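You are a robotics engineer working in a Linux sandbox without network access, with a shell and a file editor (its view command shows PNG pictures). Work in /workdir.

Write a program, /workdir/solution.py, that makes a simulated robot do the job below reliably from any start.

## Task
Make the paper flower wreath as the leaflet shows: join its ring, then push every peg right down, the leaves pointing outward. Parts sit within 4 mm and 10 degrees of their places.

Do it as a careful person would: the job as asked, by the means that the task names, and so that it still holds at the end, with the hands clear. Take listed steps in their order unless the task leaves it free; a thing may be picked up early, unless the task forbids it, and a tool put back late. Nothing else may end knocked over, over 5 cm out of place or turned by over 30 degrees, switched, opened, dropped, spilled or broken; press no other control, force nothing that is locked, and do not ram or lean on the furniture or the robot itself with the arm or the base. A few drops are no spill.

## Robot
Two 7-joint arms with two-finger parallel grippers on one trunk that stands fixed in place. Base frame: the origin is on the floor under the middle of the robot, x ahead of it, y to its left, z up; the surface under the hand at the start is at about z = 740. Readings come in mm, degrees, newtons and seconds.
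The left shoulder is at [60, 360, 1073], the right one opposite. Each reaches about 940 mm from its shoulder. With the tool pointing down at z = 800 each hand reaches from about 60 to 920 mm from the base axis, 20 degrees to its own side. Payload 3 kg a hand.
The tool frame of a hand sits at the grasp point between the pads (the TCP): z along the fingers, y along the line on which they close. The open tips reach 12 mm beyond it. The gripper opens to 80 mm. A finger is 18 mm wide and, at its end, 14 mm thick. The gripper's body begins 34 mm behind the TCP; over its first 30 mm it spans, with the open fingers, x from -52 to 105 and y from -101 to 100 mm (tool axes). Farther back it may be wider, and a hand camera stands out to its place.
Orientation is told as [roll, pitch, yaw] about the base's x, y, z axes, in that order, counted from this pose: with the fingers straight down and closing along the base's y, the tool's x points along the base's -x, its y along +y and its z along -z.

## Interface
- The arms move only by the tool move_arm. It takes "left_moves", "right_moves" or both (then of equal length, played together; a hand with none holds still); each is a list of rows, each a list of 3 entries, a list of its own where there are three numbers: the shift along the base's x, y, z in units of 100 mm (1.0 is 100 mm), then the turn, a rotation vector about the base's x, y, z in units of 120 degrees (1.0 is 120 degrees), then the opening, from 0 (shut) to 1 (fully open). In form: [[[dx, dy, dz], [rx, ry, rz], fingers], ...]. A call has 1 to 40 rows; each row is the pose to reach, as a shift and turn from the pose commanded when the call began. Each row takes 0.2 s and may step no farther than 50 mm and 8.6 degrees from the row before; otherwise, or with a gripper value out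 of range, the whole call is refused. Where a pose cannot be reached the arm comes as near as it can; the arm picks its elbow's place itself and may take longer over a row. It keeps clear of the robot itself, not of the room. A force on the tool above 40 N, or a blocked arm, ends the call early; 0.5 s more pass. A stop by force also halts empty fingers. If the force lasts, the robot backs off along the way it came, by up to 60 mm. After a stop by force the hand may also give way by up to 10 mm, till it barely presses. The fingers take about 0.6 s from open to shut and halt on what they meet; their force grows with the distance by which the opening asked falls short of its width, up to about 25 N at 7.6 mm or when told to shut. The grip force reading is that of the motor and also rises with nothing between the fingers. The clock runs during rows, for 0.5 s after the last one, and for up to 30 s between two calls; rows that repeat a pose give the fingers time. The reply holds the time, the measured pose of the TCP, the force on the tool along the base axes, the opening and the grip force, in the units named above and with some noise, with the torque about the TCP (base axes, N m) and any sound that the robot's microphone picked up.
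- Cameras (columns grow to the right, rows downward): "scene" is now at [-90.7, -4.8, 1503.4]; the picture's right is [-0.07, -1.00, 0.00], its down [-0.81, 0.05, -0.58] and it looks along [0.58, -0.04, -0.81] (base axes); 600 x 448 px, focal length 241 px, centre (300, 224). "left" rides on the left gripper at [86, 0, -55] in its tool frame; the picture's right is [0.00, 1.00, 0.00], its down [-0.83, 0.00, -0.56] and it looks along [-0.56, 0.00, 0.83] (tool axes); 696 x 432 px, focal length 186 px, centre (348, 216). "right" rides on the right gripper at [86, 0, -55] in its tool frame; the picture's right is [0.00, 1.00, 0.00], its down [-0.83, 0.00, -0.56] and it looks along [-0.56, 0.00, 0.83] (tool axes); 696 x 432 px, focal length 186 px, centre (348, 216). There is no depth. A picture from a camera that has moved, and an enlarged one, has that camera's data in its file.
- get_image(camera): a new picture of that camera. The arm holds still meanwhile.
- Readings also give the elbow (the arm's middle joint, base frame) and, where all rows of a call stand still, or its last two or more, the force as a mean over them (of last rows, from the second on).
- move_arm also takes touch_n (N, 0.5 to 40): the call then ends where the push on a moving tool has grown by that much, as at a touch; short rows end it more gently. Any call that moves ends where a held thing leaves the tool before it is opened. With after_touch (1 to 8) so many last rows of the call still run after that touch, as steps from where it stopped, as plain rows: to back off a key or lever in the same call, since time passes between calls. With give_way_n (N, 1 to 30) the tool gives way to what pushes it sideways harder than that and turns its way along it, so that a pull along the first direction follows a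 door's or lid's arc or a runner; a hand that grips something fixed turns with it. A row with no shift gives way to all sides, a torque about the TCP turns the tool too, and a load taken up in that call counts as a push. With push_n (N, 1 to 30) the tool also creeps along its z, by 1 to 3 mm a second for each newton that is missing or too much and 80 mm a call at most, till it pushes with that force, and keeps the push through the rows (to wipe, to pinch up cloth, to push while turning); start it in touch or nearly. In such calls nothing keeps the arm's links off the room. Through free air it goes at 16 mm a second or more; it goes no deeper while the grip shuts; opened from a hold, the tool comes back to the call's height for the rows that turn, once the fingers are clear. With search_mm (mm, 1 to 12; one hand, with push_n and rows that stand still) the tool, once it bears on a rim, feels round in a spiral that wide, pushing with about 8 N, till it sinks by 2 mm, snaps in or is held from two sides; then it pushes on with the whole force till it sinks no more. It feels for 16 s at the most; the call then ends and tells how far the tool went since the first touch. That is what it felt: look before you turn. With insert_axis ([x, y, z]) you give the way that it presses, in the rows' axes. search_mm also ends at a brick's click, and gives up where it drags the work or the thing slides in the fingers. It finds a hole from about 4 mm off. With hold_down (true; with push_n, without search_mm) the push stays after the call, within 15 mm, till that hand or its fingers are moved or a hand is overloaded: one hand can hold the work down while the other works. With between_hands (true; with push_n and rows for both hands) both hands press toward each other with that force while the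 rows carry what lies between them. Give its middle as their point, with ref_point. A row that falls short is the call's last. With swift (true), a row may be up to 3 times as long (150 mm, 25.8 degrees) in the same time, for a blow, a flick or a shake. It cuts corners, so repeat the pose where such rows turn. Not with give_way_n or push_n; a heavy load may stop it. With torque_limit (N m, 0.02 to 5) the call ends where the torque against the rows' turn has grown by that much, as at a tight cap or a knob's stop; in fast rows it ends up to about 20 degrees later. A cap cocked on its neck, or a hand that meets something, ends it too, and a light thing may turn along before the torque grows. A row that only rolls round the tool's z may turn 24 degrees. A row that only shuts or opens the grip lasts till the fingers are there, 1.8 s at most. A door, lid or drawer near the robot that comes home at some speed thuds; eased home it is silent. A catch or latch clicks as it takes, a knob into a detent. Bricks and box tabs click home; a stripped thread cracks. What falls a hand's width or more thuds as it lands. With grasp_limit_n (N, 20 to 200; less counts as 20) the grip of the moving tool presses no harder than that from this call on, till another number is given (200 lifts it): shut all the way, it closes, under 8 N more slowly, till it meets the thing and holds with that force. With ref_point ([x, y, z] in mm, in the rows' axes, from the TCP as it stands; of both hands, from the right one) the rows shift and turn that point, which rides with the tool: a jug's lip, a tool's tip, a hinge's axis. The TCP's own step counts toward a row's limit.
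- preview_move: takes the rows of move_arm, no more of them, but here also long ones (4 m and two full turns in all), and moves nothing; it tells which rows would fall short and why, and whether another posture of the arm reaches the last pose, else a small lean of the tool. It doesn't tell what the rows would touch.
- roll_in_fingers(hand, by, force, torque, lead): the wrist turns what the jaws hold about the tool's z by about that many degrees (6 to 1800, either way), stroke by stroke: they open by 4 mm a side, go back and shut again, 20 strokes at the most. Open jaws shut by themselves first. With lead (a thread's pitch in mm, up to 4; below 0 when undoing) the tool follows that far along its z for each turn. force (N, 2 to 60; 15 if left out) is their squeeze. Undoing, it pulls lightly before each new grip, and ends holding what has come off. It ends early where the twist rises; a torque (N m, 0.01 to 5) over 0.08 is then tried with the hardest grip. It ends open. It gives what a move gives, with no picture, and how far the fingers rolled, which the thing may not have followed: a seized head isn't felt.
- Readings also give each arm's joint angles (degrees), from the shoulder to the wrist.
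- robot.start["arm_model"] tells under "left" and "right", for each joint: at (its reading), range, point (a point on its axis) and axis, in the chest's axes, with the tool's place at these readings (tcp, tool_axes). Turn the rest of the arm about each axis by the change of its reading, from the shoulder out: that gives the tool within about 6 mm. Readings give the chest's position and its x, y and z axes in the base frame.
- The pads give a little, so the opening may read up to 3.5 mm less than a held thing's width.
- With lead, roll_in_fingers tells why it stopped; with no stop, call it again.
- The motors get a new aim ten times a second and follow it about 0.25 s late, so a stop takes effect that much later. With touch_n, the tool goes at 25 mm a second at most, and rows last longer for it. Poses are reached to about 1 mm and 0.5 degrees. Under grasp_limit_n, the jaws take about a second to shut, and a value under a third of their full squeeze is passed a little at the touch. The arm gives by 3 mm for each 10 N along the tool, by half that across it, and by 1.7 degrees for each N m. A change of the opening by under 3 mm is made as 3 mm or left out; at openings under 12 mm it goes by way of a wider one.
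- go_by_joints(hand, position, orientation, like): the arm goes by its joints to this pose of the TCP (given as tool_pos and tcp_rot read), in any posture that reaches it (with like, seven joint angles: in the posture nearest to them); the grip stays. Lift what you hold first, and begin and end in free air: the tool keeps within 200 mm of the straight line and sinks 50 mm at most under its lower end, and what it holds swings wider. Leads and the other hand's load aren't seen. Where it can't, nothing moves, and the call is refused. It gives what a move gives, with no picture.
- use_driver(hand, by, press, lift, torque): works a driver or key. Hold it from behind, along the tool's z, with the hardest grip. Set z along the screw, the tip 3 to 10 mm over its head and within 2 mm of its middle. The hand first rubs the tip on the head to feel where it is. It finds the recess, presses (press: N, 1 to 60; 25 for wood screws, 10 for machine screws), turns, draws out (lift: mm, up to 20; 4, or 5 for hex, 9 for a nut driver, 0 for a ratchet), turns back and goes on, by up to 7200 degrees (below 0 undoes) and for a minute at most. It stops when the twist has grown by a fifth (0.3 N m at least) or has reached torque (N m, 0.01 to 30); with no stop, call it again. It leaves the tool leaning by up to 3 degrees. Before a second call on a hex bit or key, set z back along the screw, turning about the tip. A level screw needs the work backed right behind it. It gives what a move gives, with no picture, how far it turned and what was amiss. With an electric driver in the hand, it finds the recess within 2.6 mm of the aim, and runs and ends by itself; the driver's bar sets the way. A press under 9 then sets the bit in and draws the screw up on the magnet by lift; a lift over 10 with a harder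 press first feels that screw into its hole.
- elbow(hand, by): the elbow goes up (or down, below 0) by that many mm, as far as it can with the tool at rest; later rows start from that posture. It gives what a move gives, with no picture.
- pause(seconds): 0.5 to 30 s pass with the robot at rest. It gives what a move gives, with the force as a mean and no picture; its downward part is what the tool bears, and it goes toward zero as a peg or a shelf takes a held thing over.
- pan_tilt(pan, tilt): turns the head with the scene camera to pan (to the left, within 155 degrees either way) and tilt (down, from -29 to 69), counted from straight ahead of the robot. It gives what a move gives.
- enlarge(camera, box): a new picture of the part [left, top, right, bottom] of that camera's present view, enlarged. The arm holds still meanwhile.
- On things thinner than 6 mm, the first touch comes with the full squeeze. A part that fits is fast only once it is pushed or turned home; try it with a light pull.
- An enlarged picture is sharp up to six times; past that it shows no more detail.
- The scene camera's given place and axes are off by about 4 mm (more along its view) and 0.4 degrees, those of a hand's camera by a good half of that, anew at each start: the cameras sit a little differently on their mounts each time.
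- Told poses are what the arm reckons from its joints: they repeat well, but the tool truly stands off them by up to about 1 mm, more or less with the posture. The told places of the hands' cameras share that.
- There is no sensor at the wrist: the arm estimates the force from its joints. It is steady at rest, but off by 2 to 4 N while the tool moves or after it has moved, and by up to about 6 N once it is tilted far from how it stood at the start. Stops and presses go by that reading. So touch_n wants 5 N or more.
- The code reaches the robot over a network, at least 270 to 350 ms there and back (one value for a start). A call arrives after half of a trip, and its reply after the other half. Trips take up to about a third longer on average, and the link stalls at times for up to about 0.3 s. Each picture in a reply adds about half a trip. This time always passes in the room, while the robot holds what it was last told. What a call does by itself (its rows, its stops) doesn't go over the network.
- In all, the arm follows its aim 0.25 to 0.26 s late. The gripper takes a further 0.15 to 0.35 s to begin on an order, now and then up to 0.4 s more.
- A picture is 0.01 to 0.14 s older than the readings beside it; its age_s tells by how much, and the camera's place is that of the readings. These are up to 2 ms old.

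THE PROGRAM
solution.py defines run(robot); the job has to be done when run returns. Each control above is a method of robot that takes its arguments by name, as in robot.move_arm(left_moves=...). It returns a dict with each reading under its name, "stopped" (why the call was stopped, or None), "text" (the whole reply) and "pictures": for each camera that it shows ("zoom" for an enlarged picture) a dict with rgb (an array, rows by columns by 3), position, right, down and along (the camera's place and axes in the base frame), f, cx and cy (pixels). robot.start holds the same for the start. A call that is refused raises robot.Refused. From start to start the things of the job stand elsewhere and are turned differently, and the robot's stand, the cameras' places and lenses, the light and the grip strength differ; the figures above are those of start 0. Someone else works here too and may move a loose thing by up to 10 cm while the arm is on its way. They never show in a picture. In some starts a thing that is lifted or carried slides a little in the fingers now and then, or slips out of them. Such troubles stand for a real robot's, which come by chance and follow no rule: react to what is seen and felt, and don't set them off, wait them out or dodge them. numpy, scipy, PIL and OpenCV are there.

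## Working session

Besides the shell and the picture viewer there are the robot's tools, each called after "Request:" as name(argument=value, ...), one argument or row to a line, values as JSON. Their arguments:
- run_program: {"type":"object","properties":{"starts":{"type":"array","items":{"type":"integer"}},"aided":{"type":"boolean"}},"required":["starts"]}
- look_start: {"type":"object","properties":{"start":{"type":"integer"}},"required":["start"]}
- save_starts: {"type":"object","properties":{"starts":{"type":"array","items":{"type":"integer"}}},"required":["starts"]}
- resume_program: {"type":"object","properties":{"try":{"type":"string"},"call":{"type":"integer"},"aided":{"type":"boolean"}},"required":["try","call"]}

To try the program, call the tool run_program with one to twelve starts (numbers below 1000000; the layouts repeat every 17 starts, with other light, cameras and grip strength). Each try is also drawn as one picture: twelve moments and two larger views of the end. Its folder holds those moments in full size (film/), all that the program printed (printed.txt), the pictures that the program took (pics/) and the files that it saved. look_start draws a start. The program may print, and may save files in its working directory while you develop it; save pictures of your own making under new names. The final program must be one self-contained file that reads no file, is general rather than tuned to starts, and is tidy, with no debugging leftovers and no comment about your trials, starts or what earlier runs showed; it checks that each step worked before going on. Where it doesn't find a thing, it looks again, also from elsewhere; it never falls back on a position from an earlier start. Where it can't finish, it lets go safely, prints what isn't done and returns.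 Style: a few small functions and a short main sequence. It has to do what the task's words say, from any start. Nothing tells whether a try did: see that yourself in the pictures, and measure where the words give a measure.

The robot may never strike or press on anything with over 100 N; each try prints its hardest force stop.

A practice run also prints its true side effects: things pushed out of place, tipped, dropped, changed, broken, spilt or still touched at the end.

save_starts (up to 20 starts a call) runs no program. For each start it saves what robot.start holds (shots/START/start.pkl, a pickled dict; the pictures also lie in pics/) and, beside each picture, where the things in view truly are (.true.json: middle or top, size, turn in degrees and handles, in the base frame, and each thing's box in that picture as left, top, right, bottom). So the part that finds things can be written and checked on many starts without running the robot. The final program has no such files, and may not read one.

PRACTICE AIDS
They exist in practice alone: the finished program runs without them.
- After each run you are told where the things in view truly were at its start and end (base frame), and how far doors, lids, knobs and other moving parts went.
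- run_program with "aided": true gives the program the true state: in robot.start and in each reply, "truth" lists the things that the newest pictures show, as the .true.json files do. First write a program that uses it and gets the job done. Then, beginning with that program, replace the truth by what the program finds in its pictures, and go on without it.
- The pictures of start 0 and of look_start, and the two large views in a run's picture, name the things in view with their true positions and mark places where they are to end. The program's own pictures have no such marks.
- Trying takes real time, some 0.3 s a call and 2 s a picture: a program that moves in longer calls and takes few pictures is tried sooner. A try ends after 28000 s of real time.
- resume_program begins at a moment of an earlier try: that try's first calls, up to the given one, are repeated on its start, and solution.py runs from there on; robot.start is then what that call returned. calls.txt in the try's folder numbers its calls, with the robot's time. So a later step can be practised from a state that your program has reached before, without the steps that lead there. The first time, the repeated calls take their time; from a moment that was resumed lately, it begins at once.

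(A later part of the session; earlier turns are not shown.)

```bash
cd /workdir && cat src/f_plan.py && cat src/g_pegs.py
```

```text
# ------------------------------------------------------------------ choosing poses for the hand

MAT_Z = 749.0
# Boxes of the hand that reach back without end: least x, greatest x, least |y|, greatest |y|, front z.
HAND_BOXES = [(-25, 25, -99, 101, -34), (-52, 0, -99, 16, -41), (0, 92, -99, 30, -46),
              (0, 112, -99, 30, -66), (-50, 50, -99, 50, -105)]
# A way to take a part: the place on it, turns about that place, the width there, the opening to come with,
# and whether the hand comes from the underside.
Grip = namedtuple("Grip", "place turns width opening under", defaults=(False,))
ANY_TURN = range(0, 360, 15)
PEG_GRIP = Grip(lift(-3), (0, 90, 180, 270), 7, 28, True)
FLOWER_GRIPS = [Grip(lift(33), ANY_TURN, 46, 60), Grip(lift(27), ANY_TURN, 46, 60), PEG_GRIP._replace(turns=ANY_TURN)]
GRIPS = {"arc": [Grip(spin(angle) @ frame((MID_RADIUS, 0, z)), (90, 270), 46, 58, z < -9)
                 for angle, z in ((-6, -1), (10, -1), (-22, -1), (26, -1), (26, -17), (-38, -17))],
         "sprig": [Grip(lift(29), (0, 180), 14, 28), Grip(lift(34), (90, 270), 15, 30), PEG_GRIP],
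         "bow": [Grip(lift(30), (0, 180), 18, 36), Grip(lift(25), (90, 270), 73, 80), PEG_GRIP],
         "zinnia": FLOWER_GRIPS, "marigold": FLOWER_GRIPS}
REGRIP_COST = 25
Plan = namedtuple("Plan", "cost poses width opening", defaults=(None, None))


def clearance(tool, obstacles, width, opening, floor):
    """The least distance of the hand from the obstacles and the floor; below 0 where they meet."""
    boxes = np.float32([*HAND_BOXES, (-9, 9, width / 2, opening / 2 + 14, tip_reach(opening)),
                        (-11, 11, width / 2, opening / 2 + 26, -15)])
    left, right, inner, outer, front = boxes.T[:, :, None]
    x, y, z = np.float32(carry(inv(tool), obstacles).T)
    apart = np.maximum.reduce([left - x, x - right, inner - abs(y), abs(y) - outer, z - front])
    up = tool[2]
    lowest = up[3] + np.minimum(left * up[0], right * up[0]) - outer * abs(up[1]) + front * up[2]
    return min(apart.min(initial=99), lowest.min() - floor)


def strain(hand, tool):
    """By how much (mm or degrees) a pose lies beyond the arm's easy range."""
    flange = carry(tool, (0, 0, -207)) - shoulder(hand)
    outward = flange - tool[:3, 2] * (flange @ tool[:3, 2])
    wrist = flange - 88 * outward / norm(outward)
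    twist = tool_coordinates(hand, tool)[3] - middle_twist(hand, tool)
    from_other = norm((flange + shoulder(hand) - shoulder(OTHER[hand]))[:2])
    return max(norm(wrist) - 700, 230 - norm(wrist[:2]), 280 - from_other, abs(twist) - 145, 0)


def hazard(hand, tool, obstacles, width=80, opening=80, floor=MAT_Z, steepest=56):
    """The cost of a tool pose: for being near things, for leaning, and for straining the arm."""
    lean = tilt_of(tool @ DOWN)
    if lean > steepest:
        return np.inf
    near = -clearance(tool, obstacles, width, opening, floor) / 3
    return 10 * (np.exp(near) if near < 1 else np.e * near) + (lean / 25) ** 2 + (strain(hand, tool) / 6) ** 2


def best_plan(rig, hand, plans, purpose, limit=130):
    """The cheapest of the plans whose poses the arm can reach; after setbacks, chance has a say."""
    tried = []
    for plan in sorted(plans, key=lambda plan: plan.cost + rig.setbacks * RANDOM.exponential()):
        if plan.cost < limit and len(tried) < 12 and not any(is_near(plan.poses[0], pose, 10, 12) for pose in tried):
            if rig.can_reach(hand, plan.poses):
                return plan
            tried.append(plan.poses[0])
    raise Setback(f"no way to {purpose}")


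def hand_for(rig, point, *onward):
    """The hand that has these points best within its reach; after setbacks, chance has a say."""
    def bother(hand):
        own, other = (norm((np.array([point, *onward]) - shoulder(h))[:, :2], axis=1) for h in (hand, OTHER[hand]))
        return (np.maximum.reduce([0.5 * (340 - own), own - 740, 2 * (300 - other)]).clip(0).sum() + 0.1 * own[0]
                + 15 * rig.setbacks * RANDOM.exponential())

    return min(HANDS, key=bother)


def grasps(hand, kind, part, obstacles, seat=None, seat_obstacles=None):
    """All ways to take a part, from its top or else from its underside, with an eye to its seat if one is given."""
    points = carry(part, SHAPES[kind].points)
    floor = np.clip(points[:, 2].min(), TABLE_Z, MAT_Z)
    for rank, (place, turns, width, opening, under) in enumerate(GRIPS[kind]):
        cloud = np.vstack([obstacles, points[norm(SHAPES[kind].points - place[:3, 3], axis=1) > width / 2 + 20]])
        pitches = range(140, 221, 10) if under else range(-110, 111, 10)
        rolls = (0,) if kind in ROUND else range(-30, 31, 10)
        for pitch, roll, short in itertools.product(pitches, rolls, (0, 4)):
            slant = frame(turn=(0, pitch, 0)) @ frame(turn=(roll, 0, 0))
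            grips = [place @ spin(turn) @ slant @ DOWN @ lift(-short) for turn in turns]
            askew = 180 - tilt_of(slant) if under else tilt_of(slant)
            onward = [0.15 * askew + REGRIP_COST * (seat is not None)] * len(grips)
            if seat is not None and tilt_of(slant) < 33:
                direct = [hazard(hand, seat @ grip, seat_obstacles, width, width + 8) + (askew / 18) ** 2
                          for grip in grips]
                onward = np.minimum(onward, direct if kind == "sprig" else min(direct))
            for grip, cost in zip(grips, onward):
                cost += hazard(hand, part @ grip, cloud, width, opening, floor) + (roll / 9) ** 2 + short + 4 * rank
                if cost < np.inf:
                    yield Plan(cost, (part @ grip @ lift(-40), part @ grip), width, opening)


def meetings(hand, meeting, grips, obstacles, slope):
    """All ways for a hand to come to a part in the air in one of these grips, by choice closing at this slope."""
    for grip in grips:
        tool = meeting @ grip
        twist = tool_coordinates(hand, tool)[3] - middle_twist(hand, tool)
        askew = np.degrees(np.arctan2(abs(tool[2, 1]), norm(tool[:2, 1]))) - slope
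        cost = hazard(hand, tool, obstacles, steepest=100) + abs(twist) / 30 + abs(askew) / 5
        yield Plan(cost, (tool @ lift(-50), tool))


def set_downs(hand, kind, held, spot, obstacles, width):
    """All ways to set a held part down at the spot, as upright as can be."""
    askew, others = DOWN @ held, cKDTree(obstacles.reshape(-1, 3))
    for lean, twist in itertools.product(np.linspace(0, min(tilt_of(askew), 55), 9), range(0, 360, 15)):
        tool = spin(twist) @ frame(turn=(*polar(lean, heading(askew[:, 2]) - 90), 0)) @ DOWN
        points = carry(tool @ held, SHAPES[kind].points)
        middle = carry(tool @ held, SHAPES[kind].middle)
        tool = frame((*(spot - middle)[:2], MAT_Z - points[:, 2].min())) @ tool
        crowding = 15 - others.query(carry(tool @ held, SHAPES[kind].points))[0].min(initial=15)
        yield Plan(hazard(hand, tool, obstacles, width, width + 14) + 0.25 * tilt_of(tool @ held) + crowding, [tool])


def view_rounds(hand, point, obstacles):
    """All ways to show a point to the hand's camera from three sides."""
    for twist, back, height in itertools.product(range(0, 360, 30), (0, 50, 100), (0, 40, 80)):
        facing = frame((*point[:2], CLEAR_Z + height), (0, 0, twist))
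        poses = [facing @ frame((ahead - back, aside, 0)) @ DOWN for ahead, aside in ((60, 90), (0, 0), (60, -90))]
        cost = max(hazard(hand, lift(-15) @ pose, obstacles, 0, 110) for pose in poses)
        yield Plan(cost + height / 20 + back / 100 + abs(wrap(twist - heading(point - shoulder(hand)))) / 90, poses)
# ------------------------------------------------------------------ handling the parts

LEAST_SCORE = {"arc": 1500, "sprig": 250, "zinnia": 600, "marigold": 600, "bow": 400}
GENTLE_GRIP = 20
EMPTY_GAP = 2.5
MEETING_Z = 910.0
# Where a peg feels for its hole. The part is measured anew before each search, as it may have slid in the fingers.
SEARCHES = [(0, 0)], [(0, 0)], *[[(0, 0)] + [polar(1.7, a + b) for b in (0, 120, 240)] for a in (0, 60)]


def see_part(rig, bench, hand, kind, point, guesses=()):
    """The pose of the part that lies near this point, from three views of the hand's camera."""
    views = []
    for pose in best_plan(rig, hand, view_rounds(hand, point, bench.obstacles(point)), f"look at the {kind}").poses:
        rig.travel(hand, pose, 80)
        views.append(rig.look(hand, point, 110 if kind == "arc" else 70))
    if norm((point - bench.ring[0][:3, 3])[:2]) < 150:
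        bench.ring = fit_ring(views, bench.ring)
    score, part = fit_part(views, kind, point, bench.known(), bench.leaflet, guesses)
    note("part", hand, kind, score, six(part), tilt_of(part), views=views, kind=kind, part=part, point=point, known=bench.known(), leaflet=bench.leaflet)
    if score < LEAST_SCORE[kind] or norm((carry(part, SHAPES[kind].middle) - point)[:2]) > 45:
        raise Setback(f"the {kind} is not where it was")
    return part


def is_still_there(rig, bench, hand, kind, part):
    middle = carry(part, SHAPES[kind].middle)
    sight = Sight(rig.look(hand, middle, 60).shrunk(3), SHAPES[kind], middle, bench.known(),
                  [(fingers(rig.gap(hand)), rig.pose(hand))])
    shift = frame((*climb(lambda x: sight.score(frame((*x, 0)) @ part), (6, 6), 10), 0))
    note("still", sight.score(shift @ part), shift[:2, 3], views=[sight.view], kind=kind, part=part)
    return norm(shift[:3, 3]) < 5 and sight.score(shift @ part) > LEAST_SCORE[kind] / 3


def close_on(rig, hand, kind, part, width):
    """Shuts the fingers on a part that is so wide."""
    rig.stay(hand, 0, grasp_limit_n=GENTLE_GRIP)
    note("gap", rig.gap(hand), rig.state[hand + "_gripper_force"], rig.state[hand + "_contact_force"])
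    if not -4.5 < rig.gap(hand) - width < 6:
        let_go(rig, hand, 14)
        raise Setback(f"the fingers missed the {kind}")
    rig.load[hand] = kind, inv(rig.pose(hand)) @ part


def hand_over(rig, bench, giver):
    """Passes a part that is held from its underside to the other hand, which takes it from its top.

    A flower doesn't bear the squeeze of both hands, so they swap grips at once, with one finger under its head.
    """
    (kind, held), taker = rig.load[giver], OTHER[giver]
    place, turns, width, opening, _ = GRIPS[kind][0]
    meeting = frame((bench.home[0, 3] - 30, bench.home[1, 3], MEETING_Z), (90 * SIDE[giver], 0, 0))
    obstacles = bench.obstacles(meeting[:3, 3])
    plans = meetings(giver, meeting, [spin(turn) @ inv(held) for turn in ANY_TURN], obstacles, 0)
    rig.travel(giver, best_plan(rig, giver, plans, f"hold out the {kind}").poses[1])
    part = rig.pose(giver) @ held
    plans = meetings(taker, part, [place @ spin(turn) @ DOWN for turn in turns], obstacles, 90)
    before, tool = best_plan(rig, taker, plans, f"take over the {kind}").poses
    note("meet", tool_coordinates(giver, rig.pose(giver)), tool_coordinates(taker, tool))
    rig.travel(taker, before, opening + 6)
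    if not rig.move(taker, tool, step=3, touch_n=12) and not is_near(rig.pose(taker), tool, 5, 5):
        rig.move(taker, before, step=10)
        raise Setback(f"the other hand did not get round the {kind}")
    note("met", six(inv(tool) @ rig.pose(taker)), view=rig.look(taker), kind=kind, part=part)
    if kind in ROUND:
        rig.stay(taker, width + 2.5, grasp_limit_n=GENTLE_GRIP)
        rig.swap_grips(giver, PEG_GRIP.width + 5.5)
    close_on(rig, taker, kind, part, width)
    let_go(rig, giver, 20)
    rig.park(giver)
    return taker


def pick_part(rig, bench, hand, kind, part, seat=None):
    """Takes the part and lifts it; gives the hand that then holds it from its top."""
    bench.forget(carry(part, SHAPES[kind].points))
    onward = () if seat is None else (seat, bench.obstacles(seat[:3, 3]))
    plan = best_plan(rig, hand, grasps(hand, kind, part, bench.obstacles(part[:3, 3]), *onward), f"take the {kind}")
    before, tool = plan.poses
    note("grasp", plan.cost, tool_coordinates(hand, tool), six(inv(part) @ tool @ DOWN), plan.width)
    rig.travel(hand, before, plan.opening)
    if not is_still_there(rig, bench, hand, kind, part):
        raise Setback(f"the {kind} has moved")
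    if not rig.move(hand, tool, step=3, touch_n=9) and not is_near(rig.pose(hand), tool, 6, 5):
        bench.felt.append(carry(rig.pose(hand), [(0, side * (plan.opening / 2 + 7), 12) for side in (1, -1)]))
        raise Setback(f"the fingers met something beside the {kind}")
    close_on(rig, hand, kind, part, plan.width)
    bench.felt = []
    if not rig.move(hand, lift(20) @ rig.pose(hand), step=7):
        raise Setback(f"the {kind} did not come up")
    return hand_over(rig, bench, hand) if tilt_of(DOWN @ rig.load[hand][1]) > 120 else hand


def set_down(rig, bench, hand):
    """Sets the held part down on a bare patch of the mat."""
    kind, held = rig.load[hand]
    spot = bench.free_spot(hand)
    plans = set_downs(hand, kind, held, spot, bench.obstacles(spot), rig.gap(hand))
    tool, = best_plan(rig, hand, plans, f"set the {kind} down", np.inf).poses
    note("set_down", spot, tool_coordinates(hand, tool), tilt_of(tool @ held))
    rig.travel(hand, lift(15) @ tool)
    rig.move(hand, lift(-1) @ tool, step=3, touch_n=13)
    let_go(rig, hand, 14)


def lay_aside(rig, bench, hand, kind, point, guesses=()):
    part = see_part(rig, bench, hand, kind, point, guesses)
    set_down(rig, bench, pick_part(rig, bench, hand, kind, part))


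def measure_held(rig, bench, hand):
    """Shows the held part to the other hand's camera from five sides; corrects its pose in the tool's frame."""
    kind, held = rig.load[hand]
    other, side, centre = OTHER[hand], SIDE[hand], bench.home[:2, 3]
    showing = frame((*centre, CLEAR_Z + 5), (-15 * side, 0, 0))
    gap, sights, tools = rig.gap(hand), [], []
    for turn in (-130, -90, 0, 90, 130):
        rig.travel(hand, showing @ spin(turn - 90 * side) @ DOWN)
        if not sights:
            rig.travel(other, tool_pose((*centre - (0, 190 * side), CLEAR_Z + 55), 90 * side), 80)
        tools.append(rig.pose(hand))
        point = carry(tools[-1] @ held, (0, 0, 18))
        sights.append(Sight(rig.look(other, point, 55), SHAPES[kind], point, bench.known(), [(fingers(gap), tools[-1])], 3))
    rig.park(other)

    def score(x):
        return np.mean([sight.score(frame((x[6], 0, 0)) @ tool @ nudged(held, x, (0, 0, 13)))
                        for sight, tool in zip(sights, tools)])

    x = climb(score, (2.5, 2, 2, 5, 8, 0 if kind in ROUND else 5, 1), 30)
    note("held", kind, score(x), x, views=[s.view for s in sights], kind=kind, tools=tools, held=held, x=x, gap=gap, known=bench.known())
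    rig.load[hand] = kind, nudged(held, x, (0, 0, 13))
    if score(x) < 100:
        raise Setback(f"the {kind} is not in the fingers as planned")
    return rig.load[hand][1]


def find_hole(rig, bench, hand, kind, seat, tool):
    """Looks down the seat's hole; gives the shift from where it was thought to be."""
    hole, camera = carry(seat, (0, 0, PEG_DEPTH)), (tool @ rig.mount[hand])[:3, 3]
    obstacles = bench.obstacles(hole)
    poses = {share: frame((*share * (hole - camera)[:2], CLEAR_Z - tool[2, 3])) @ tool for share in np.linspace(0, 1, 6)}
    plans = [Plan(hazard(hand, lift(-10) @ pose, obstacles) + 4 * (1 - share), [pose])
             for share, pose in poses.items() if rig.shows(hand, pose, hole)]
    rig.travel(hand, *best_plan(rig, hand, plans, f"look at the hole for the {kind}").poses)
    view, grid = rig.look(hand, hole, 25), plan_grid(hole, 22, 0.1)
    green = view.plan(view.greenness(), grid)
    green = np.clip(green / np.percentile(green, 60), 0.3, 0.8)
    x, y = np.moveaxis(carry(inv(seat), plan_grid(hole, 6.5, 0.1))[..., :2], -1, 0)
    outside = np.hypot(x, y) - 4.5 if kind in ROUND else np.maximum(abs(x), abs(y)) - 3.85
    inside, rim = outside < 0, (outside >= 0) & (outside < 2)
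    contrast = cv2.filter2D(green, -1, rim / rim.sum() - inside / inside.sum())[70:-70, 70:-70]
    shift = grid[70:-70, 70:-70].reshape(-1, 3)[contrast.argmax()] - hole
    note("hole", contrast.max(), shift, view=view, hole=hole + shift)
    if contrast.max() < 0.3:
        raise Setback(f"the hole for the {kind} is not in sight")
    return shift


def push_home(rig, hand, goal, tip, offsets):
    """Feels the peg into its hole, at these offsets from the spot seen, and pushes it down; tells whether it went."""
    def depth():
        return PEG_DEPTH - (carry(rig.pose(hand), tip) - carry(goal, tip))[2]

    def rock(rise):
        here = rig.pose(hand)
        peg = frame(carry(here, tip))
        rig.move(hand, *[lift(rise * k / 4) @ peg @ spin(angle) @ inv(peg) @ here
                         for k, angle in enumerate((4, -4, 4, -4, 0))], step=4)

    def sinks():
        aim = depth()
        for stroke in (7.5, 4, 4, 6.5):
            rig.move(hand, lift(-stroke) @ rig.pose(hand), step=2.6)
            aim += stroke
            note("tap", stroke, aim, depth(), (carry(rig.pose(hand), tip) - carry(goal, tip))[:2], rig.state[hand + "_contact_force"])
            if aim - depth() > 2.2 and depth() < PEG_DEPTH - 2:
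                rock(0)
                note("rock", depth(), (carry(rig.pose(hand), tip) - carry(goal, tip))[:2], rig.state[hand + "_contact_force"])
            if rig.gap(hand) < EMPTY_GAP:
                raise Setback("the part has slipped out")
            if aim - depth() > 3.4 and depth() < PEG_DEPTH - 3.3:
                rock(aim + 4)
                return False
        return True

    rig.travel(hand, lift(PEG_DEPTH + 8) @ goal)
    for offset in offsets:
        rig.settle(hand, frame((*offset, PEG_DEPTH + 3)) @ goal, tip, 0.35)
        if sinks():
            return True
    return False


def insert_held(rig, bench, hand, k, offsets):
    """Puts the held part's peg into that seat; tells whether it went right down."""
    kind, held, width = rig.load[hand][0], measure_held(rig, bench, hand), rig.gap(hand)
    seat = bench.seat(kind, k)
    obstacles = bench.obstacles(seat[:3, 3])
    tools = [seat @ spin(turn) @ inv(held) for turn in SAME_TURNS[kind]]
    plans = [Plan(hazard(hand, tool, obstacles, width, width + 8) + (tilt_of(DOWN @ held) / 18) ** 2, [tool]) for tool in tools]
    plan = best_plan(rig, hand, plans, f"put the {kind} in as it is held", REGRIP_COST + 5 + 5 * rig.setbacks)
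    note("seat", k, plan.cost, tool_coordinates(hand, plan.poses[0]))
    shift = frame(find_hole(rig, bench, hand, kind, seat, *plan.poses))
    bench.ring = [shift @ arc for arc in bench.ring]
    return push_home(rig, hand, shift @ plan.poses[0], held[:3, 3], offsets)


def set_part(rig, bench, kind, point):
    """Brings the part near this point to the nearest empty seat of its kind, or else into a handier pose."""
    k = min(bench.empty_seats(kind), key=lambda k: norm(bench.seat(kind, k)[:3, 3] - point))
    hand = hand_for(rig, point, bench.seat(kind, k)[:3, 3])
    part = see_part(rig, bench, hand, kind, point)
    if bench.count_in(kind, part):
        return
    hand = pick_part(rig, bench, hand, kind, part, bench.seat(kind, k))
    if tilt_of(DOWN @ rig.load[hand][1]) > 35:
        return set_down(rig, bench, hand)
    if not any(insert_held(rig, bench, hand, k, offsets) for offsets in SEARCHES):
        raise Setback(f"the {kind}'s peg did not go down")
    let_go(rig, hand, 8)
    seat = bench.seat(kind, k)
    part = see_part(rig, bench, hand, kind, carry(seat, SHAPES[kind].middle), [seat])
    note("check", six(inv(bench.seat(kind, k)) @ part))
    if not bench.count_in(kind, part):
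        raise Setback(f"the {kind} does not sit right")
```

```bash
cd /workdir && cat src/a_core.py
```

```text
"""Makes the paper flower wreath: joins the ring, then sets sprigs, zinnias, marigolds and bow.

Lengths are in mm, angles in degrees, and poses are 4 x 4 matrices in the base frame.
"""
import contextlib
import copy
import itertools
from collections import namedtuple

import cv2
import numpy as np
from numpy.linalg import inv, norm
from scipy.ndimage import binary_dilation, gaussian_filter, gaussian_filter1d, map_coordinates
from scipy.optimize import least_squares
from scipy.spatial import cKDTree
from scipy.spatial.transform import Rotation

HANDS = ("left", "right")
SIDE = {"left": 1, "right": -1}
OTHER = {"left": "right", "right": "left"}
TABLE_Z = 740.0
ARC_Z = 767.0
CLEAR_Z = 850.0
REST_Z = 1080.0
ARC_THICKNESS = 18.0
RANDOM = np.random.default_rng(0)


class Setback(Exception):
    """A step did not work; it can be tried again after a new look."""


# ------------------------------------------------------------------ geometry

def frame(position=(0, 0, 0), turn=(0, 0, 0)):
    pose = np.eye(4)
    pose[:3, :3] = cv2.Rodrigues(np.radians(np.array(turn, float)))[0]
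    pose[:3, 3] = position
    return pose


def spin(angle):
    return frame(turn=(0, 0, angle))


def lift(height):
    return frame((0, 0, height))


def nudged(pose, x, point):
    """The pose after a small shift and a turn about one of its points."""
    return pose @ frame(np.add(point, x[:3]), x[3:6]) @ frame(np.negative(point))


def carry(pose, points):
    return np.asarray(points, float) @ pose[:3, :3].T + pose[:3, 3]


def turn_of(pose):
    return Rotation.from_matrix(pose[:3, :3]).as_rotvec(degrees=True)


def tilt_of(pose):
    return np.degrees(np.arccos(np.clip(pose[2, 2], -1, 1)))


def is_near(pose, other, distance, angle):
    off = inv(other) @ pose
    return norm(off[:3, 3]) < distance and norm(turn_of(off)) < angle


def heading(vector):
    return np.degrees(np.arctan2(vector[1], vector[0]))


def polar(radius, angle):
    return radius * np.array([np.cos(np.radians(angle)), np.sin(np.radians(angle))])


def wrap(angle):
    return (angle + 180) % 360 - 180


def at_height(points, z):
    points = np.asarray(points, float)
    return np.concatenate([points, np.full(points.shape[:-1] + (1,), z)], -1)


DOWN = frame(turn=(0, 180, 0))


def tool_pose(position, twist=0, lean=(0, 0)):
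    """The fingers point down, twisted about the vertical and then leant by a level turn."""
    return frame(position, (*lean, 0)) @ spin(twist) @ DOWN


def tool_coordinates(hand, pose):
    """Position, twist and lean of a tool pose, the twist within the wrist's range."""
    up = -pose[:3, 2]
    lean = polar(np.degrees(np.arccos(np.clip(up[2], -1, 1))), heading(up) + 90)
    twist = heading((frame(turn=(*-lean, 0)) @ pose @ DOWN)[:, 0])
    middle = middle_twist(hand, pose)
    return np.r_[pose[:3, 3], middle + wrap(twist - middle), lean]


def shoulder(hand):
    return np.array([60, 360 * SIDE[hand], 1073.0])


def middle_twist(hand, pose):
    return heading(carry(pose, (0, 0, -207)) - shoulder(hand)) - 45 * SIDE[hand]


# ------------------------------------------------------------------ pictures

class View:
    """A white-balanced picture with its camera's pose (axes: right, down, along)."""

    def __init__(self, picture, error=np.eye(4), white=255.0):
        self.rgb = picture["rgb"].astype(np.float32) / np.float32(white)
        self.told = np.eye(4)
        self.told[:3] = np.transpose([picture[k] for k in ("right", "down", "along", "position")])
        self.pose = self.told @ error
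        self.focal = picture["f"]
        self.centre = np.array([picture["cx"], picture["cy"]]) - 0.5

    def shrunk(self, factor):
        small = copy.copy(self)
        small.rgb = cv2.resize(self.rgb, None, fx=1 / factor, fy=1 / factor, interpolation=cv2.INTER_AREA)
        small.focal, small.centre = self.focal / factor, (self.centre + 0.5) / factor - 0.5
        return small

    def pixels(self, local):
        return self.centre + self.focal * local[..., :2] / np.maximum(local[..., 2:], 1)

    def project(self, points):
        return self.pixels(carry(inv(self.pose), points))

    def rays(self, pixels):
        return at_height((np.asarray(pixels) - self.centre) / self.focal, 1) @ self.pose[:3, :3].T

    def cast(self, pixels, z):
        rays, eye = self.rays(pixels), self.pose[:3, 3]
        return eye + rays * (z - eye[2]) / np.minimum(rays[..., 2:], -1e-3)

    def plan(self, image, grid):
        """The image as it lies on a grid of points."""
        return cv2.remap(image, self.project(grid).astype(np.float32), None, cv2.INTER_LINEAR)

    def colours(self):
        """How surely each pixel shows each of the job's colours, from 0 to 1."""
        def within(x, low, high, soft):
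            return np.clip(np.minimum(x - low, high - x) / soft + 0.5, 0, 1)

        hue, pure, light = cv2.split(cv2.cvtColor(cv2.GaussianBlur(self.rgb, (0, 0), 0.8), cv2.COLOR_RGB2HSV))
        lit = within(light * pure, 0.035, 9, 0.03)
        return {"green": within(hue, 68, 132, 10) * within(pure, 0.42, 9, 0.15) * lit,
                "yellow": within(hue, 24, 64, 8) * within(pure, 0.8, 9, 0.1) * lit,
                "wood": within(hue, 18, 66, 10) * within(pure, 0.2, 0.8, 0.1) * lit,
                "magenta": within(hue, 285, 344, 8) * within(pure, 0.5, 9, 0.2) * lit,
                "red": within(wrap(hue), -16, 16, 8) * within(pure, 0.45, 9, 0.2) * lit,
                "mat": within(hue, 135, 200, 10) * within(pure, 0.2, 9, 0.1),
                "white": within(pure, -1, 0.2, 0.1) * within(light, 0.55, 9, 0.2)}

    def greenness(self):
        return cv2.GaussianBlur(self.rgb @ np.float32([0.5, 1, -1]), (0, 0), 1)


def plan_grid(centre, half, step):
    offsets = [np.arange(-h, h + 1e-6, step) for h in np.broadcast_to(half, 2)]
    return at_height(np.stack(np.meshgrid(*offsets, indexing="ij"), -1) + centre[:2], centre[2])


def white_of(picture):
    pixels = picture["rgb"].reshape(-1, 3)
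    darkest = pixels.min(1)
    return np.median(pixels[darkest >= np.percentile(darkest, 97)], 0)


# ------------------------------------------------------------------ the robot

class Rig:
    """The robot's controls in terms of poses."""

    def __init__(self, robot):
        self.robot, self.state = robot, robot.start
        self.opening = {hand: 80.0 for hand in HANDS}
        self.load = {hand: None for hand in HANDS}
        self.safe_x, self.setbacks = np.inf, 0
        self.lens = dict(robot.start["pictures"])
        self.mount = {hand: inv(self.pose(hand)) @ View(self.lens[hand]).told for hand in HANDS}
        self.error = {camera: np.eye(4) for camera in self.lens}
        self.white = {camera: white_of(picture) for camera, picture in self.lens.items()}

    def pose(self, hand):
        turn = Rotation.from_euler("xyz", self.state[hand + "_tcp_rot"], degrees=True)
        return frame(self.state[hand + "_tool_pos"], turn.as_rotvec(degrees=True)) @ DOWN

    def gap(self, hand):
        return self.state[hand + "_finger_gap"]

    def rows(self, hand, poses):
        now, turn, rows = self.pose(hand), np.zeros(3), []
        for pose in poses:
            short = turn_of(pose @ inv(now))
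            turn = min(short, short * (1 - 360 / max(norm(short), 1e-6)), key=lambda way: norm(way - turn))
            rows.append([list((pose - now)[:3, 3] / 100), list(turn / 120), self.opening[hand] / 80])
        return rows

    def path(self, hand, goals, step, turn=8):
        corners = [tool_coordinates(hand, pose) for pose in (self.pose(hand), *goals)]
        for a, b in zip(corners, corners[1:]):
            if len(goals) > 1 and norm(b - a) < 1e-3:
                continue
            count = int(max(norm((b - a)[:3]) / step, (abs(b - a)[3] + norm((b - a)[4:])) / turn)) + 1
            for c in np.linspace(a, b, count + 1)[1:]:
                yield tool_pose(c[:3], c[3], c[4:])

    def move(self, hand, *goals, step=40, opening=None, **options):
        """Goes through the goals in straight lines; tells whether it came through unstopped."""
        if opening is not None:
            self.opening[hand] = opening
        poses = list(self.path(hand, goals, step)) or [goals[-1]]
        for first in range(0, len(poses), 20):
            if first and not is_near(self.pose(hand), poses[first - 1], 5, 5):
                return False
            rows = self.rows(hand, poses[first:first + 20])
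            self.state = self.robot.move_arm(**{hand + "_moves": rows}, **options)
            if self.state["stopped"]:
                return False
        return True

    def ease_arm(self, hand, swing=90):
        """Raises an elbow that has swung out, and undoes a wound-up shoulder well above the table."""
        here = self.pose(hand)
        azimuth = heading(carry(here, (0, 0, -207)) - shoulder(hand))
        if abs((self.state[hand + "_elbow"] - shoulder(hand))[:2] @ polar(1, azimuth + 90)) > swing:
            self.state = self.robot.elbow(hand=hand, by=200)
        joints = self.state[hand + "_joint angles"]
        if abs(joints[2]) > 100:
            self.move(hand, lift(max(0, 960 - here[2, 3])) @ here)
            with contextlib.suppress(self.robot.Refused):
                self.state = self.robot.go_by_joints(
                    hand=hand, position=self.state[hand + "_tool_pos"], orientation=self.state[hand + "_tcp_rot"],
                    like=[-SIDE[hand] * azimuth, 10, 0, joints[3], 0, *joints[5:]])
            self.move(hand, here)

    def route(self, hand, goal):
        """The corners of the way to above the goal: up, and across on the near side of the leaflet."""
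        ends = [lift(max(0, CLEAR_Z - pose[2, 3])) @ pose for pose in (self.pose(hand), goal)]
        if is_near(*ends, 200, 20):
            return ends
        detour = [frame((min(0, self.safe_x - pose[0, 3]), 0, 0)) @ pose for pose in ends if pose[2, 3] < REST_Z - 20]
        return ends[0], *detour, ends[1]

    def can_reach(self, hand, goals):
        poses = list(self.path(hand, (*self.route(hand, goals[0]), *goals), 200, 30))
        reply = self.robot.preview_move(**{hand + "_moves": self.rows(hand, poses)})
        note("preview", reply["text"][:200]) if "every row is in reach" not in reply["text"] else None
        return "every row is in reach" in reply["text"]

    def travel(self, hand, goal, opening=None):
        """Up, across and down to the goal."""
        through = self.move(hand, *self.route(hand, goal), opening=opening)
        self.ease_arm(hand)
        if through and not is_near(self.pose(hand), goal, 1.5, 1):
            through = self.move(hand, goal, step=20)
        if not (through and is_near(self.pose(hand), goal, 4, 3)):
            raise Setback(f"the {hand} hand did not get to {goal[:3, 3].round()}")

    def park(self, *hands):
        """Takes hands up and aside, out of the head's view; one that the other arm bars steps away from it first."""
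        for hand in 3 * hands:
            rest = tool_pose((690, 360 * SIDE[hand], REST_Z))
            if not is_near(self.pose(hand), rest, 10, 10):
                self.move(hand, *self.route(hand, rest), step=45)
                if "the other arm" in self.state["text"]:
                    self.move(hand, frame((30, 50 * SIDE[hand], 0)) @ self.pose(hand))
                self.ease_arm(hand, 15)

    def stay(self, hand, opening=None, count=1, **options):
        if opening is not None:
            self.opening[hand] = opening
        rows = [[[0, 0, 0], [0, 0, 0], self.opening[hand] / 80]] * count
        self.state = self.robot.move_arm(**{hand + "_moves": rows}, **options)

    def swap_grips(self, giver, opening):
        """Opens this hand and shuts the other at the same moment."""
        self.opening = {giver: opening, OTHER[giver]: 0}
        rows = {hand + "_moves": [[[0, 0, 0], [0, 0, 0], self.opening[hand] / 80]] for hand in HANDS}
        self.state = self.robot.move_arm(**rows)

    def settle(self, hand, goal, point, within):
        """Nudges the tool till a point that it carries stands where the goal puts it."""
        self.move(hand, goal)
        for _ in range(8):
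            now = self.pose(hand)
            miss = carry(goal, point) - carry(now, point)
            if norm(miss[:2]) < within and abs(miss[2]) < 0.8:
                break
            self.move(hand, frame(0.6 * miss) @ now)

    def shows(self, hand, tool, point):
        """Whether the hand's camera has the point well inside its picture from this pose."""
        right, down, along = carry(inv(tool @ self.mount[hand]), point)
        return abs(right) < 1.5 * along and -0.95 * along < down < 0.6 * along

    def look(self, camera, point=None, radius=None, balance=False):
        """A picture; with a point, enlarged to that radius round it."""
        if point is None:
            self.lens[camera] = self.robot.get_image(camera=camera)["pictures"][camera]
            return View(self.lens[camera], self.error[camera], self.white[camera])
        whole = View(self.lens[camera], self.error[camera])
        if camera in HANDS:
            whole.pose = self.pose(camera) @ self.mount[camera] @ self.error[camera]
        size = np.array(whole.rgb.shape[1::-1])
        depth = carry(inv(whole.pose), point)[2]
        half = size * np.clip(whole.focal * radius / depth / size[1], 1 / 12, 1 / 2)
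        middle = np.clip(whole.project(point), half, size - half)
        box = [int(v) for v in (*(middle - half), *(middle + half))]
        picture = self.robot.enlarge(camera=camera, box=box)["pictures"]["zoom"]
        if balance:
            self.white[camera] = white_of(picture)
        return View(picture, self.error[camera], self.white[camera])
```

```bash
cd /workdir && cat src/b_arcs.py src/c_ring.py
```

```text
# ------------------------------------------------------------------ the arcs
# An arc's frame lies in its top face at the ring's centre, with x through the arc's middle.

MID_RADIUS = 89.65
TAB_HOLE = 134.6
ARC_MIDDLE = (MID_RADIUS, 0, 0)


def arc_outline(tab):
    """The top face's rim and holes, each a loop with the face on its left."""
    def end(angle, across, along):
        return polar(MID_RADIUS + across, angle) + polar(along, angle + 90)

    def square(middle, angle):
        return [middle + polar(5.45, angle + 45 - 90 * k) for k in range(4)]

    outer = [polar(112.65, a) for a in np.linspace(-51, 39, 9)]
    holes = [[polar(MID_RADIUS, a) + polar(4.5, -b) for b in range(0, 360, 30)] for a in (-20, 20)]
    holes.append(square(polar(MID_RADIUS, 45), 45))
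    if tab:
        outer[3:7] = [(110.35, -20), (145.6, -20), (153.6, -12), (153.6, 12), (145.6, 20), (110.35, 20)]
        holes.append(square(polar(TAB_HOLE, 0), 0))
    dovetail = [end(39, *p) for p in ((7.55, 0), (13.05, 17.95), (-13.05, 17.95), (-7.55, 0))]
    inner = [polar(66.65, a) for a in np.linspace(39, -51, 7)]
    socket = [end(-51, *p) for p in ((-8, 0), (-13.7, 18.6), (13.7, 18.6), (8, 0))]
    return [np.array(loop, float) for loop in (outer + dovetail + inner + socket, *holes)]


def arc_edge_points(tab):
    """Points along the outline with their outward normals."""
    points, normals = [], []
    for loop in arc_outline(tab):
        for a, b in zip(loop, np.roll(loop, -1, 0)):
            for point in np.linspace(a, b, max(1, int(norm(b - a) / 2.5)) + 2)[1:-1]:
                points.append(point)
                normals.append(polar(1, heading(b - a) - 90))
    return at_height(points, 0), at_height(normals, 0)


EDGE_POINTS = {tab: arc_edge_points(tab) for tab in (False, True)}


def match_arcs(view, centre, half, angles, step, tab=False, count=1):
    """The best matches (score, pose) of the arc's shape in the plane round the centre."""
    grid = plan_grid(centre, np.add(half, 90), step)
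    red, green, blue = cv2.split(view.plan(view.rgb, grid))
    face = np.clip((green - blue - 3 * np.maximum(red - 0.9 * green, 0)) / 0.2 - 0.4, 0, 1)
    size, margin = int(100 / step), int(90 / step)
    scores = []
    for angle in angles:
        shape = np.zeros((2 * size + 1,) * 2, np.float32)
        loops = [carry(spin(angle), at_height(loop - (MID_RADIUS, 0), 0)) for loop in arc_outline(tab)]
        cv2.fillPoly(shape, [np.int32((loop[:, 1::-1] / step + size) * 16) for loop in loops], 1, shift=4)
        rim = cv2.dilate(shape, np.ones((int(16 / step) | 1,) * 2)) - shape
        score = cv2.filter2D(face, -1, shape / shape.sum() - 0.6 * rim / rim.sum())
        scores.append(score[margin:-margin, margin:-margin])
    scores, grid, found = np.array(scores), grid[margin:-margin, margin:-margin], []
    for _ in range(count):
        k, i, j = np.unravel_index(scores.argmax(), scores.shape)
        found.append((scores[k, i, j], frame(grid[i, j], (0, 0, angles[k])) @ frame((-MID_RADIUS, 0, 0))))
        scores[:, norm(grid - grid[i, j], axis=2) < 50] = -1
    return found


def find_edges(view, local, tab, width):
    """Where the green falls off near the outline of an arc at this pose in the camera's frame."""
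    points, normals = EDGE_POINTS[tab]
    at = view.pixels(carry(local, points))
    along = view.pixels(carry(local, points + np.cross(normals, (0, 0, 0.1)))) - at
    across = along[:, ::-1] * (1, -1) / (norm(along, axis=1)[:, None] + 1e-9)
    scale = 10 * ((view.pixels(carry(local, points + 0.1 * normals)) - at) * across).sum(1)
    across *= np.sign(scale)[:, None]
    reach = np.clip(width * abs(scale), 3, 100)
    offsets = np.arange(-reach.max() - 3, reach.max() + 3, 0.5)
    probes = at[:, None] + across[:, None] * offsets[:, None]
    profile = map_coordinates(view.greenness(), probes.transpose(2, 0, 1)[::-1], order=1, cval=np.nan)
    fall = np.nan_to_num(-2 * gaussian_filter1d(profile, 1.5, axis=1, order=1))
    peak = (fall * (abs(offsets) <= reach[:, None])).argmax(1).clip(1, len(offsets) - 2)
    before, top, after = (fall[np.arange(len(at)), peak + k] for k in (-1, 0, 1))
    seen = (top > 0.015) & (top > before) & (top >= after) & (before * after > 0) & (abs(scale) > 0.5)
    shift = offsets[peak] + 0.25 * (before - after) / np.minimum(before - 2 * top + after, -1e-9)
    return points[seen], (at + across * shift[:, None])[seen], (across / abs(scale[:, None]).clip(0.5))[seen]


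def fit_edges(sights, stiffness, widths):
    """Fits the parameters of sights(x) = [(view, arc pose in the camera's frame, tab), ...].

    Gives them, and how many outline points then lie on an edge.
    """
    def misses(x):
        return np.concatenate([((view.pixels(carry(local, points)) - pixels) * across).sum(1)
                               for (view, local, _), (points, pixels, across) in zip(sights(x), edges)])

    x = np.zeros(len(stiffness))
    for width in widths:
        edges = [find_edges(*sight, width) for sight in sights(x)]
        x = least_squares(lambda x: np.r_[misses(x), x * stiffness], x,
                          loss="cauchy", f_scale=0.1 * max(width, 1), max_nfev=15).x
    return x, int((abs(misses(x)) < 0.3).sum())


def fit_arc(views, guess, tab=False, widths=(3, 1.5, 0.8), level=True):
    stiffness = [0.01, 0.01, 0.3] + [30 if level else 0.3] * 2 + [0.01]
    x, count = fit_edges(lambda x: [(v, inv(v.pose) @ nudged(guess, x, ARC_MIDDLE), tab) for v in views],
                         stiffness, widths)
    return nudged(guess, x, ARC_MIDDLE), count


def fit_ring(views, ring):
    """The ring's arcs after the level shift that fits the views best."""
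    def moved(x, z):
        return [ring[0] @ frame((*x[:2], z), (0, 0, x[2])) @ inv(ring[0]) @ arc for arc in ring]

    x, count = fit_edges(lambda x: [(v, inv(v.pose) @ arc, k == 0) for k, arc in enumerate(moved(x, x[3])) for v in views],
                         [0.01, 0.01, 0.01, 0.3], (6, 3, 1.5, 0.8))
    note("fit_ring", count, x)
    return moved(x, 0) if count > 80 else ring


def arc_middle(pose):
    return carry(pose, ARC_MIDDLE)


def calibrate(rig, hand, hanger):
    """Finds how the hand's camera sits on its mount, and the hanger, from views all round it."""
    views, middle, turn = [], arc_middle(hanger), -SIDE[hand]
    for twist, pitch, height, ahead in ((-80, 0, 90, 30), (0, 0, 110, -20), (45, 20, 130, 0), (90, 0, 90, 30)):
        facing = frame(middle, (0, 0, twist * turn))
        rig.move(hand, facing @ frame((ahead, 0, height), (0, pitch, 0)) @ DOWN)
        views.append(rig.look(hand, middle, 70))
    angles = heading(hanger[:, 0]) + np.arange(-15, 16, 3)
    found = [match_arcs(v, middle, 25, angles, 1.5, True)[0][1] for v in views]
    guess = frame(np.mean([f[:3, 3] for f in found], 0), np.mean([turn_of(f) for f in found], 0))

    def moved(x):
        return nudged(guess, (*x[:2], 0, 0, 0, x[2]), ARC_MIDDLE)

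    x, count = fit_edges(lambda x: [(v, inv(v.told @ frame(x[3:6], x[6:])) @ moved(x), True) for v in views],
                         [0.01] * 3 + [0.05] * 3 + [0.3] * 3, (6, 3, 1.5, 0.8))
    rig.error[hand] = frame(x[3:6], x[6:])
    return moved(x), count


# ------------------------------------------------------------------ joining the ring

DOVETAIL = spin(39) @ frame((MID_RADIUS, 9, -ARC_THICKNESS))
SOCKET = spin(-90) @ DOVETAIL
NEXT_ARC = DOVETAIL @ frame((0, 0.45, 0)) @ inv(DOVETAIL) @ spin(90)
ARC_GRIP = {"socket": spin(-22.9) @ tool_pose((MID_RADIUS, 0, -1), 90),
            "dovetail": spin(10.9) @ tool_pose((MID_RADIUS, 0, -1), -90)}
ARC_END = {"socket": SOCKET, "dovetail": DOVETAIL}
ARC_PLACE = {"socket": NEXT_ARC, "dovetail": inv(NEXT_ARC)}
ARC_OPENING = 53


def joint_offset(arc, mate, end):
    """How far an arc's end is from its place in the mate: outward, along the ring, up."""
    return (inv(mate @ ARC_PLACE[end] @ ARC_END[end]) @ arc @ ARC_END[end])[:3, 3]


def is_entered(arc, mate, end):
    offset = joint_offset(arc, mate, end)
    return norm(offset[:2]) < 10 and offset[2] < ARC_THICKNESS - 1.3


def see_arc(rig, hand, guesses, end, tab=False):
    """The pose of the arc that lies near one of the guesses."""
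    guess = guesses[0]
    rig.travel(hand, tool_pose(arc_middle(guess) + (0, 0, 65), heading((guess @ ARC_GRIP[end])[:, 0]) + 180))
    view = rig.look(hand, arc_middle(guess), 100)
    angles = heading(guess[:, 0]) + np.arange(-21, 22, 3)
    matched = match_arcs(view, arc_middle(guess), 25, angles, 1.5, tab)[0][1]
    arc, count = max((fit_arc([view], g, tab, level=False) for g in (*guesses, matched)), key=lambda f: f[1])
    note("see_arc", count, six(arc), view=view, arcs=[arc])
    if count < 90:
        raise Setback("the arc is not where it was")
    return arc


def grip_arc(rig, hand, arc, end):
    """Takes the arc with the hand's camera over that end; gives its pose in the tool's frame."""
    grip = arc @ ARC_GRIP[end]
    rig.move(hand, lift(50) @ grip, lift(25) @ grip, opening=ARC_OPENING)
    if not rig.move(hand, grip, step=3, touch_n=10):
        raise Setback("the fingers met something beside the arc")
    rig.stay(hand, 0, grasp_limit_n=200)
    if not 43 < rig.gap(hand) < 51:
        raise Setback("the fingers missed the arc")
    rig.load[hand] = "joining arc", rig.pose(hand)
    return inv(rig.pose(hand)) @ arc


def put_arc_back(rig, hand):
    """Returns the held arc to where it was taken; one that is still there isn't lifted, as it may be half joined."""
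    taken = rig.load[hand][1]
    if not is_near(rig.pose(hand), taken, 30, 25):
        rig.move(hand, lift(30) @ rig.pose(hand), step=10)
        rig.travel(hand, lift(25) @ taken)
    rig.move(hand, taken, step=3, touch_n=7)
    let_go(rig, hand, 7)


def enter_joint(rig, hand, held, mate, end, tab, slope):
    """Sets the held arc's end into the mate's, with light taps till it sinks.

    The arc's other end is kept higher by the slope. Gives the held arc and the mate as last seen.
    """
    place, tip = ARC_PLACE[end], ARC_END[end]
    raised = frame(tip[:3, 3], (slope if end == "socket" else -slope, 0, 0)) @ frame(-tip[:3, 3])
    for tap in range(12):
        view = rig.look(hand, carry((mate @ place + rig.pose(hand) @ held) / 2, (*tip[:2, 3], 0)), 55)
        arc, count = fit_arc([view], rig.pose(hand) @ held, widths=(4, 2, 0.7), level=False)
        seen, mate_count = fit_arc([view], mate, tab, widths=(1, 0.6) if tap else (3, 1.5, 0.6))
        note("tap", tap, count, mate_count, joint_offset(arc, seen, end), turn_of(inv(rig.pose(hand)) @ arc @ ARC_GRIP[end]), view=view, arcs=[arc, seen])
        if count < 35 or mate_count < 25 or rig.gap(hand) < 43:
            raise Setback("lost sight of the joint")
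        held, mate = inv(rig.pose(hand)) @ arc, seen
        if is_entered(arc, mate, end):
            return held, mate
        if norm(turn_of(held @ ARC_GRIP[end])) > 12:
            break
        rig.move(hand, lift(4 if tap else 1) @ rig.pose(hand))
        rig.settle(hand, lift(ARC_THICKNESS + 1.5) @ mate @ place @ raised @ inv(held), (held @ tip)[:3, 3], 0.3)
        rig.move(hand, lift(-4) @ rig.pose(hand), step=2.1)
    raise Setback("the joint did not go together")


def let_go(rig, hand, play):
    """Opens the fingers by so much, and draws them back."""
    rig.stay(hand, min(rig.gap(hand) + play, 80))
    rig.load[hand] = None
    rig.move(hand, rig.pose(hand) @ lift(-45), step=15)


def set_arc(rig, hand, ring, arc, end):
    """Takes the arc, joins that end to the ring, and lets it down; gives where it was left."""
    k = 0 if end == "dovetail" else len(ring) - 1
    closing = len(ring) == 3 and end == "socket"
    held = grip_arc(rig, hand, arc, end)
    if not is_entered(arc, ring[-1], "socket"):
        rig.travel(hand, lift(26) @ ring[k] @ NEXT_ARC @ frame((0, 15, 0)) @ inv(held))
    held, ring[k] = enter_joint(rig, hand, held, ring[k], end, k == 0,
                                2.5 if closing else -3 if end == "dovetail" else 0)
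    if closing:
        miss = carry(ring[0] @ inv(NEXT_ARC) - rig.pose(hand) @ held, DOVETAIL[:3, 3])
        shift = frame((*miss[:2], 0))
        ring[k] = shift @ ring[k]
        rig.move(hand, shift @ rig.pose(hand))
        rig.move(hand, lift(-3) @ rig.pose(hand))
    else:
        seat = ring[k] @ ARC_PLACE[end] @ inv(held)
        rig.move(hand, lift(8) @ seat, lift(-2) @ seat, step=3, touch_n=12)
    arc = rig.pose(hand) @ held
    let_go(rig, hand, 7)
    return arc
```

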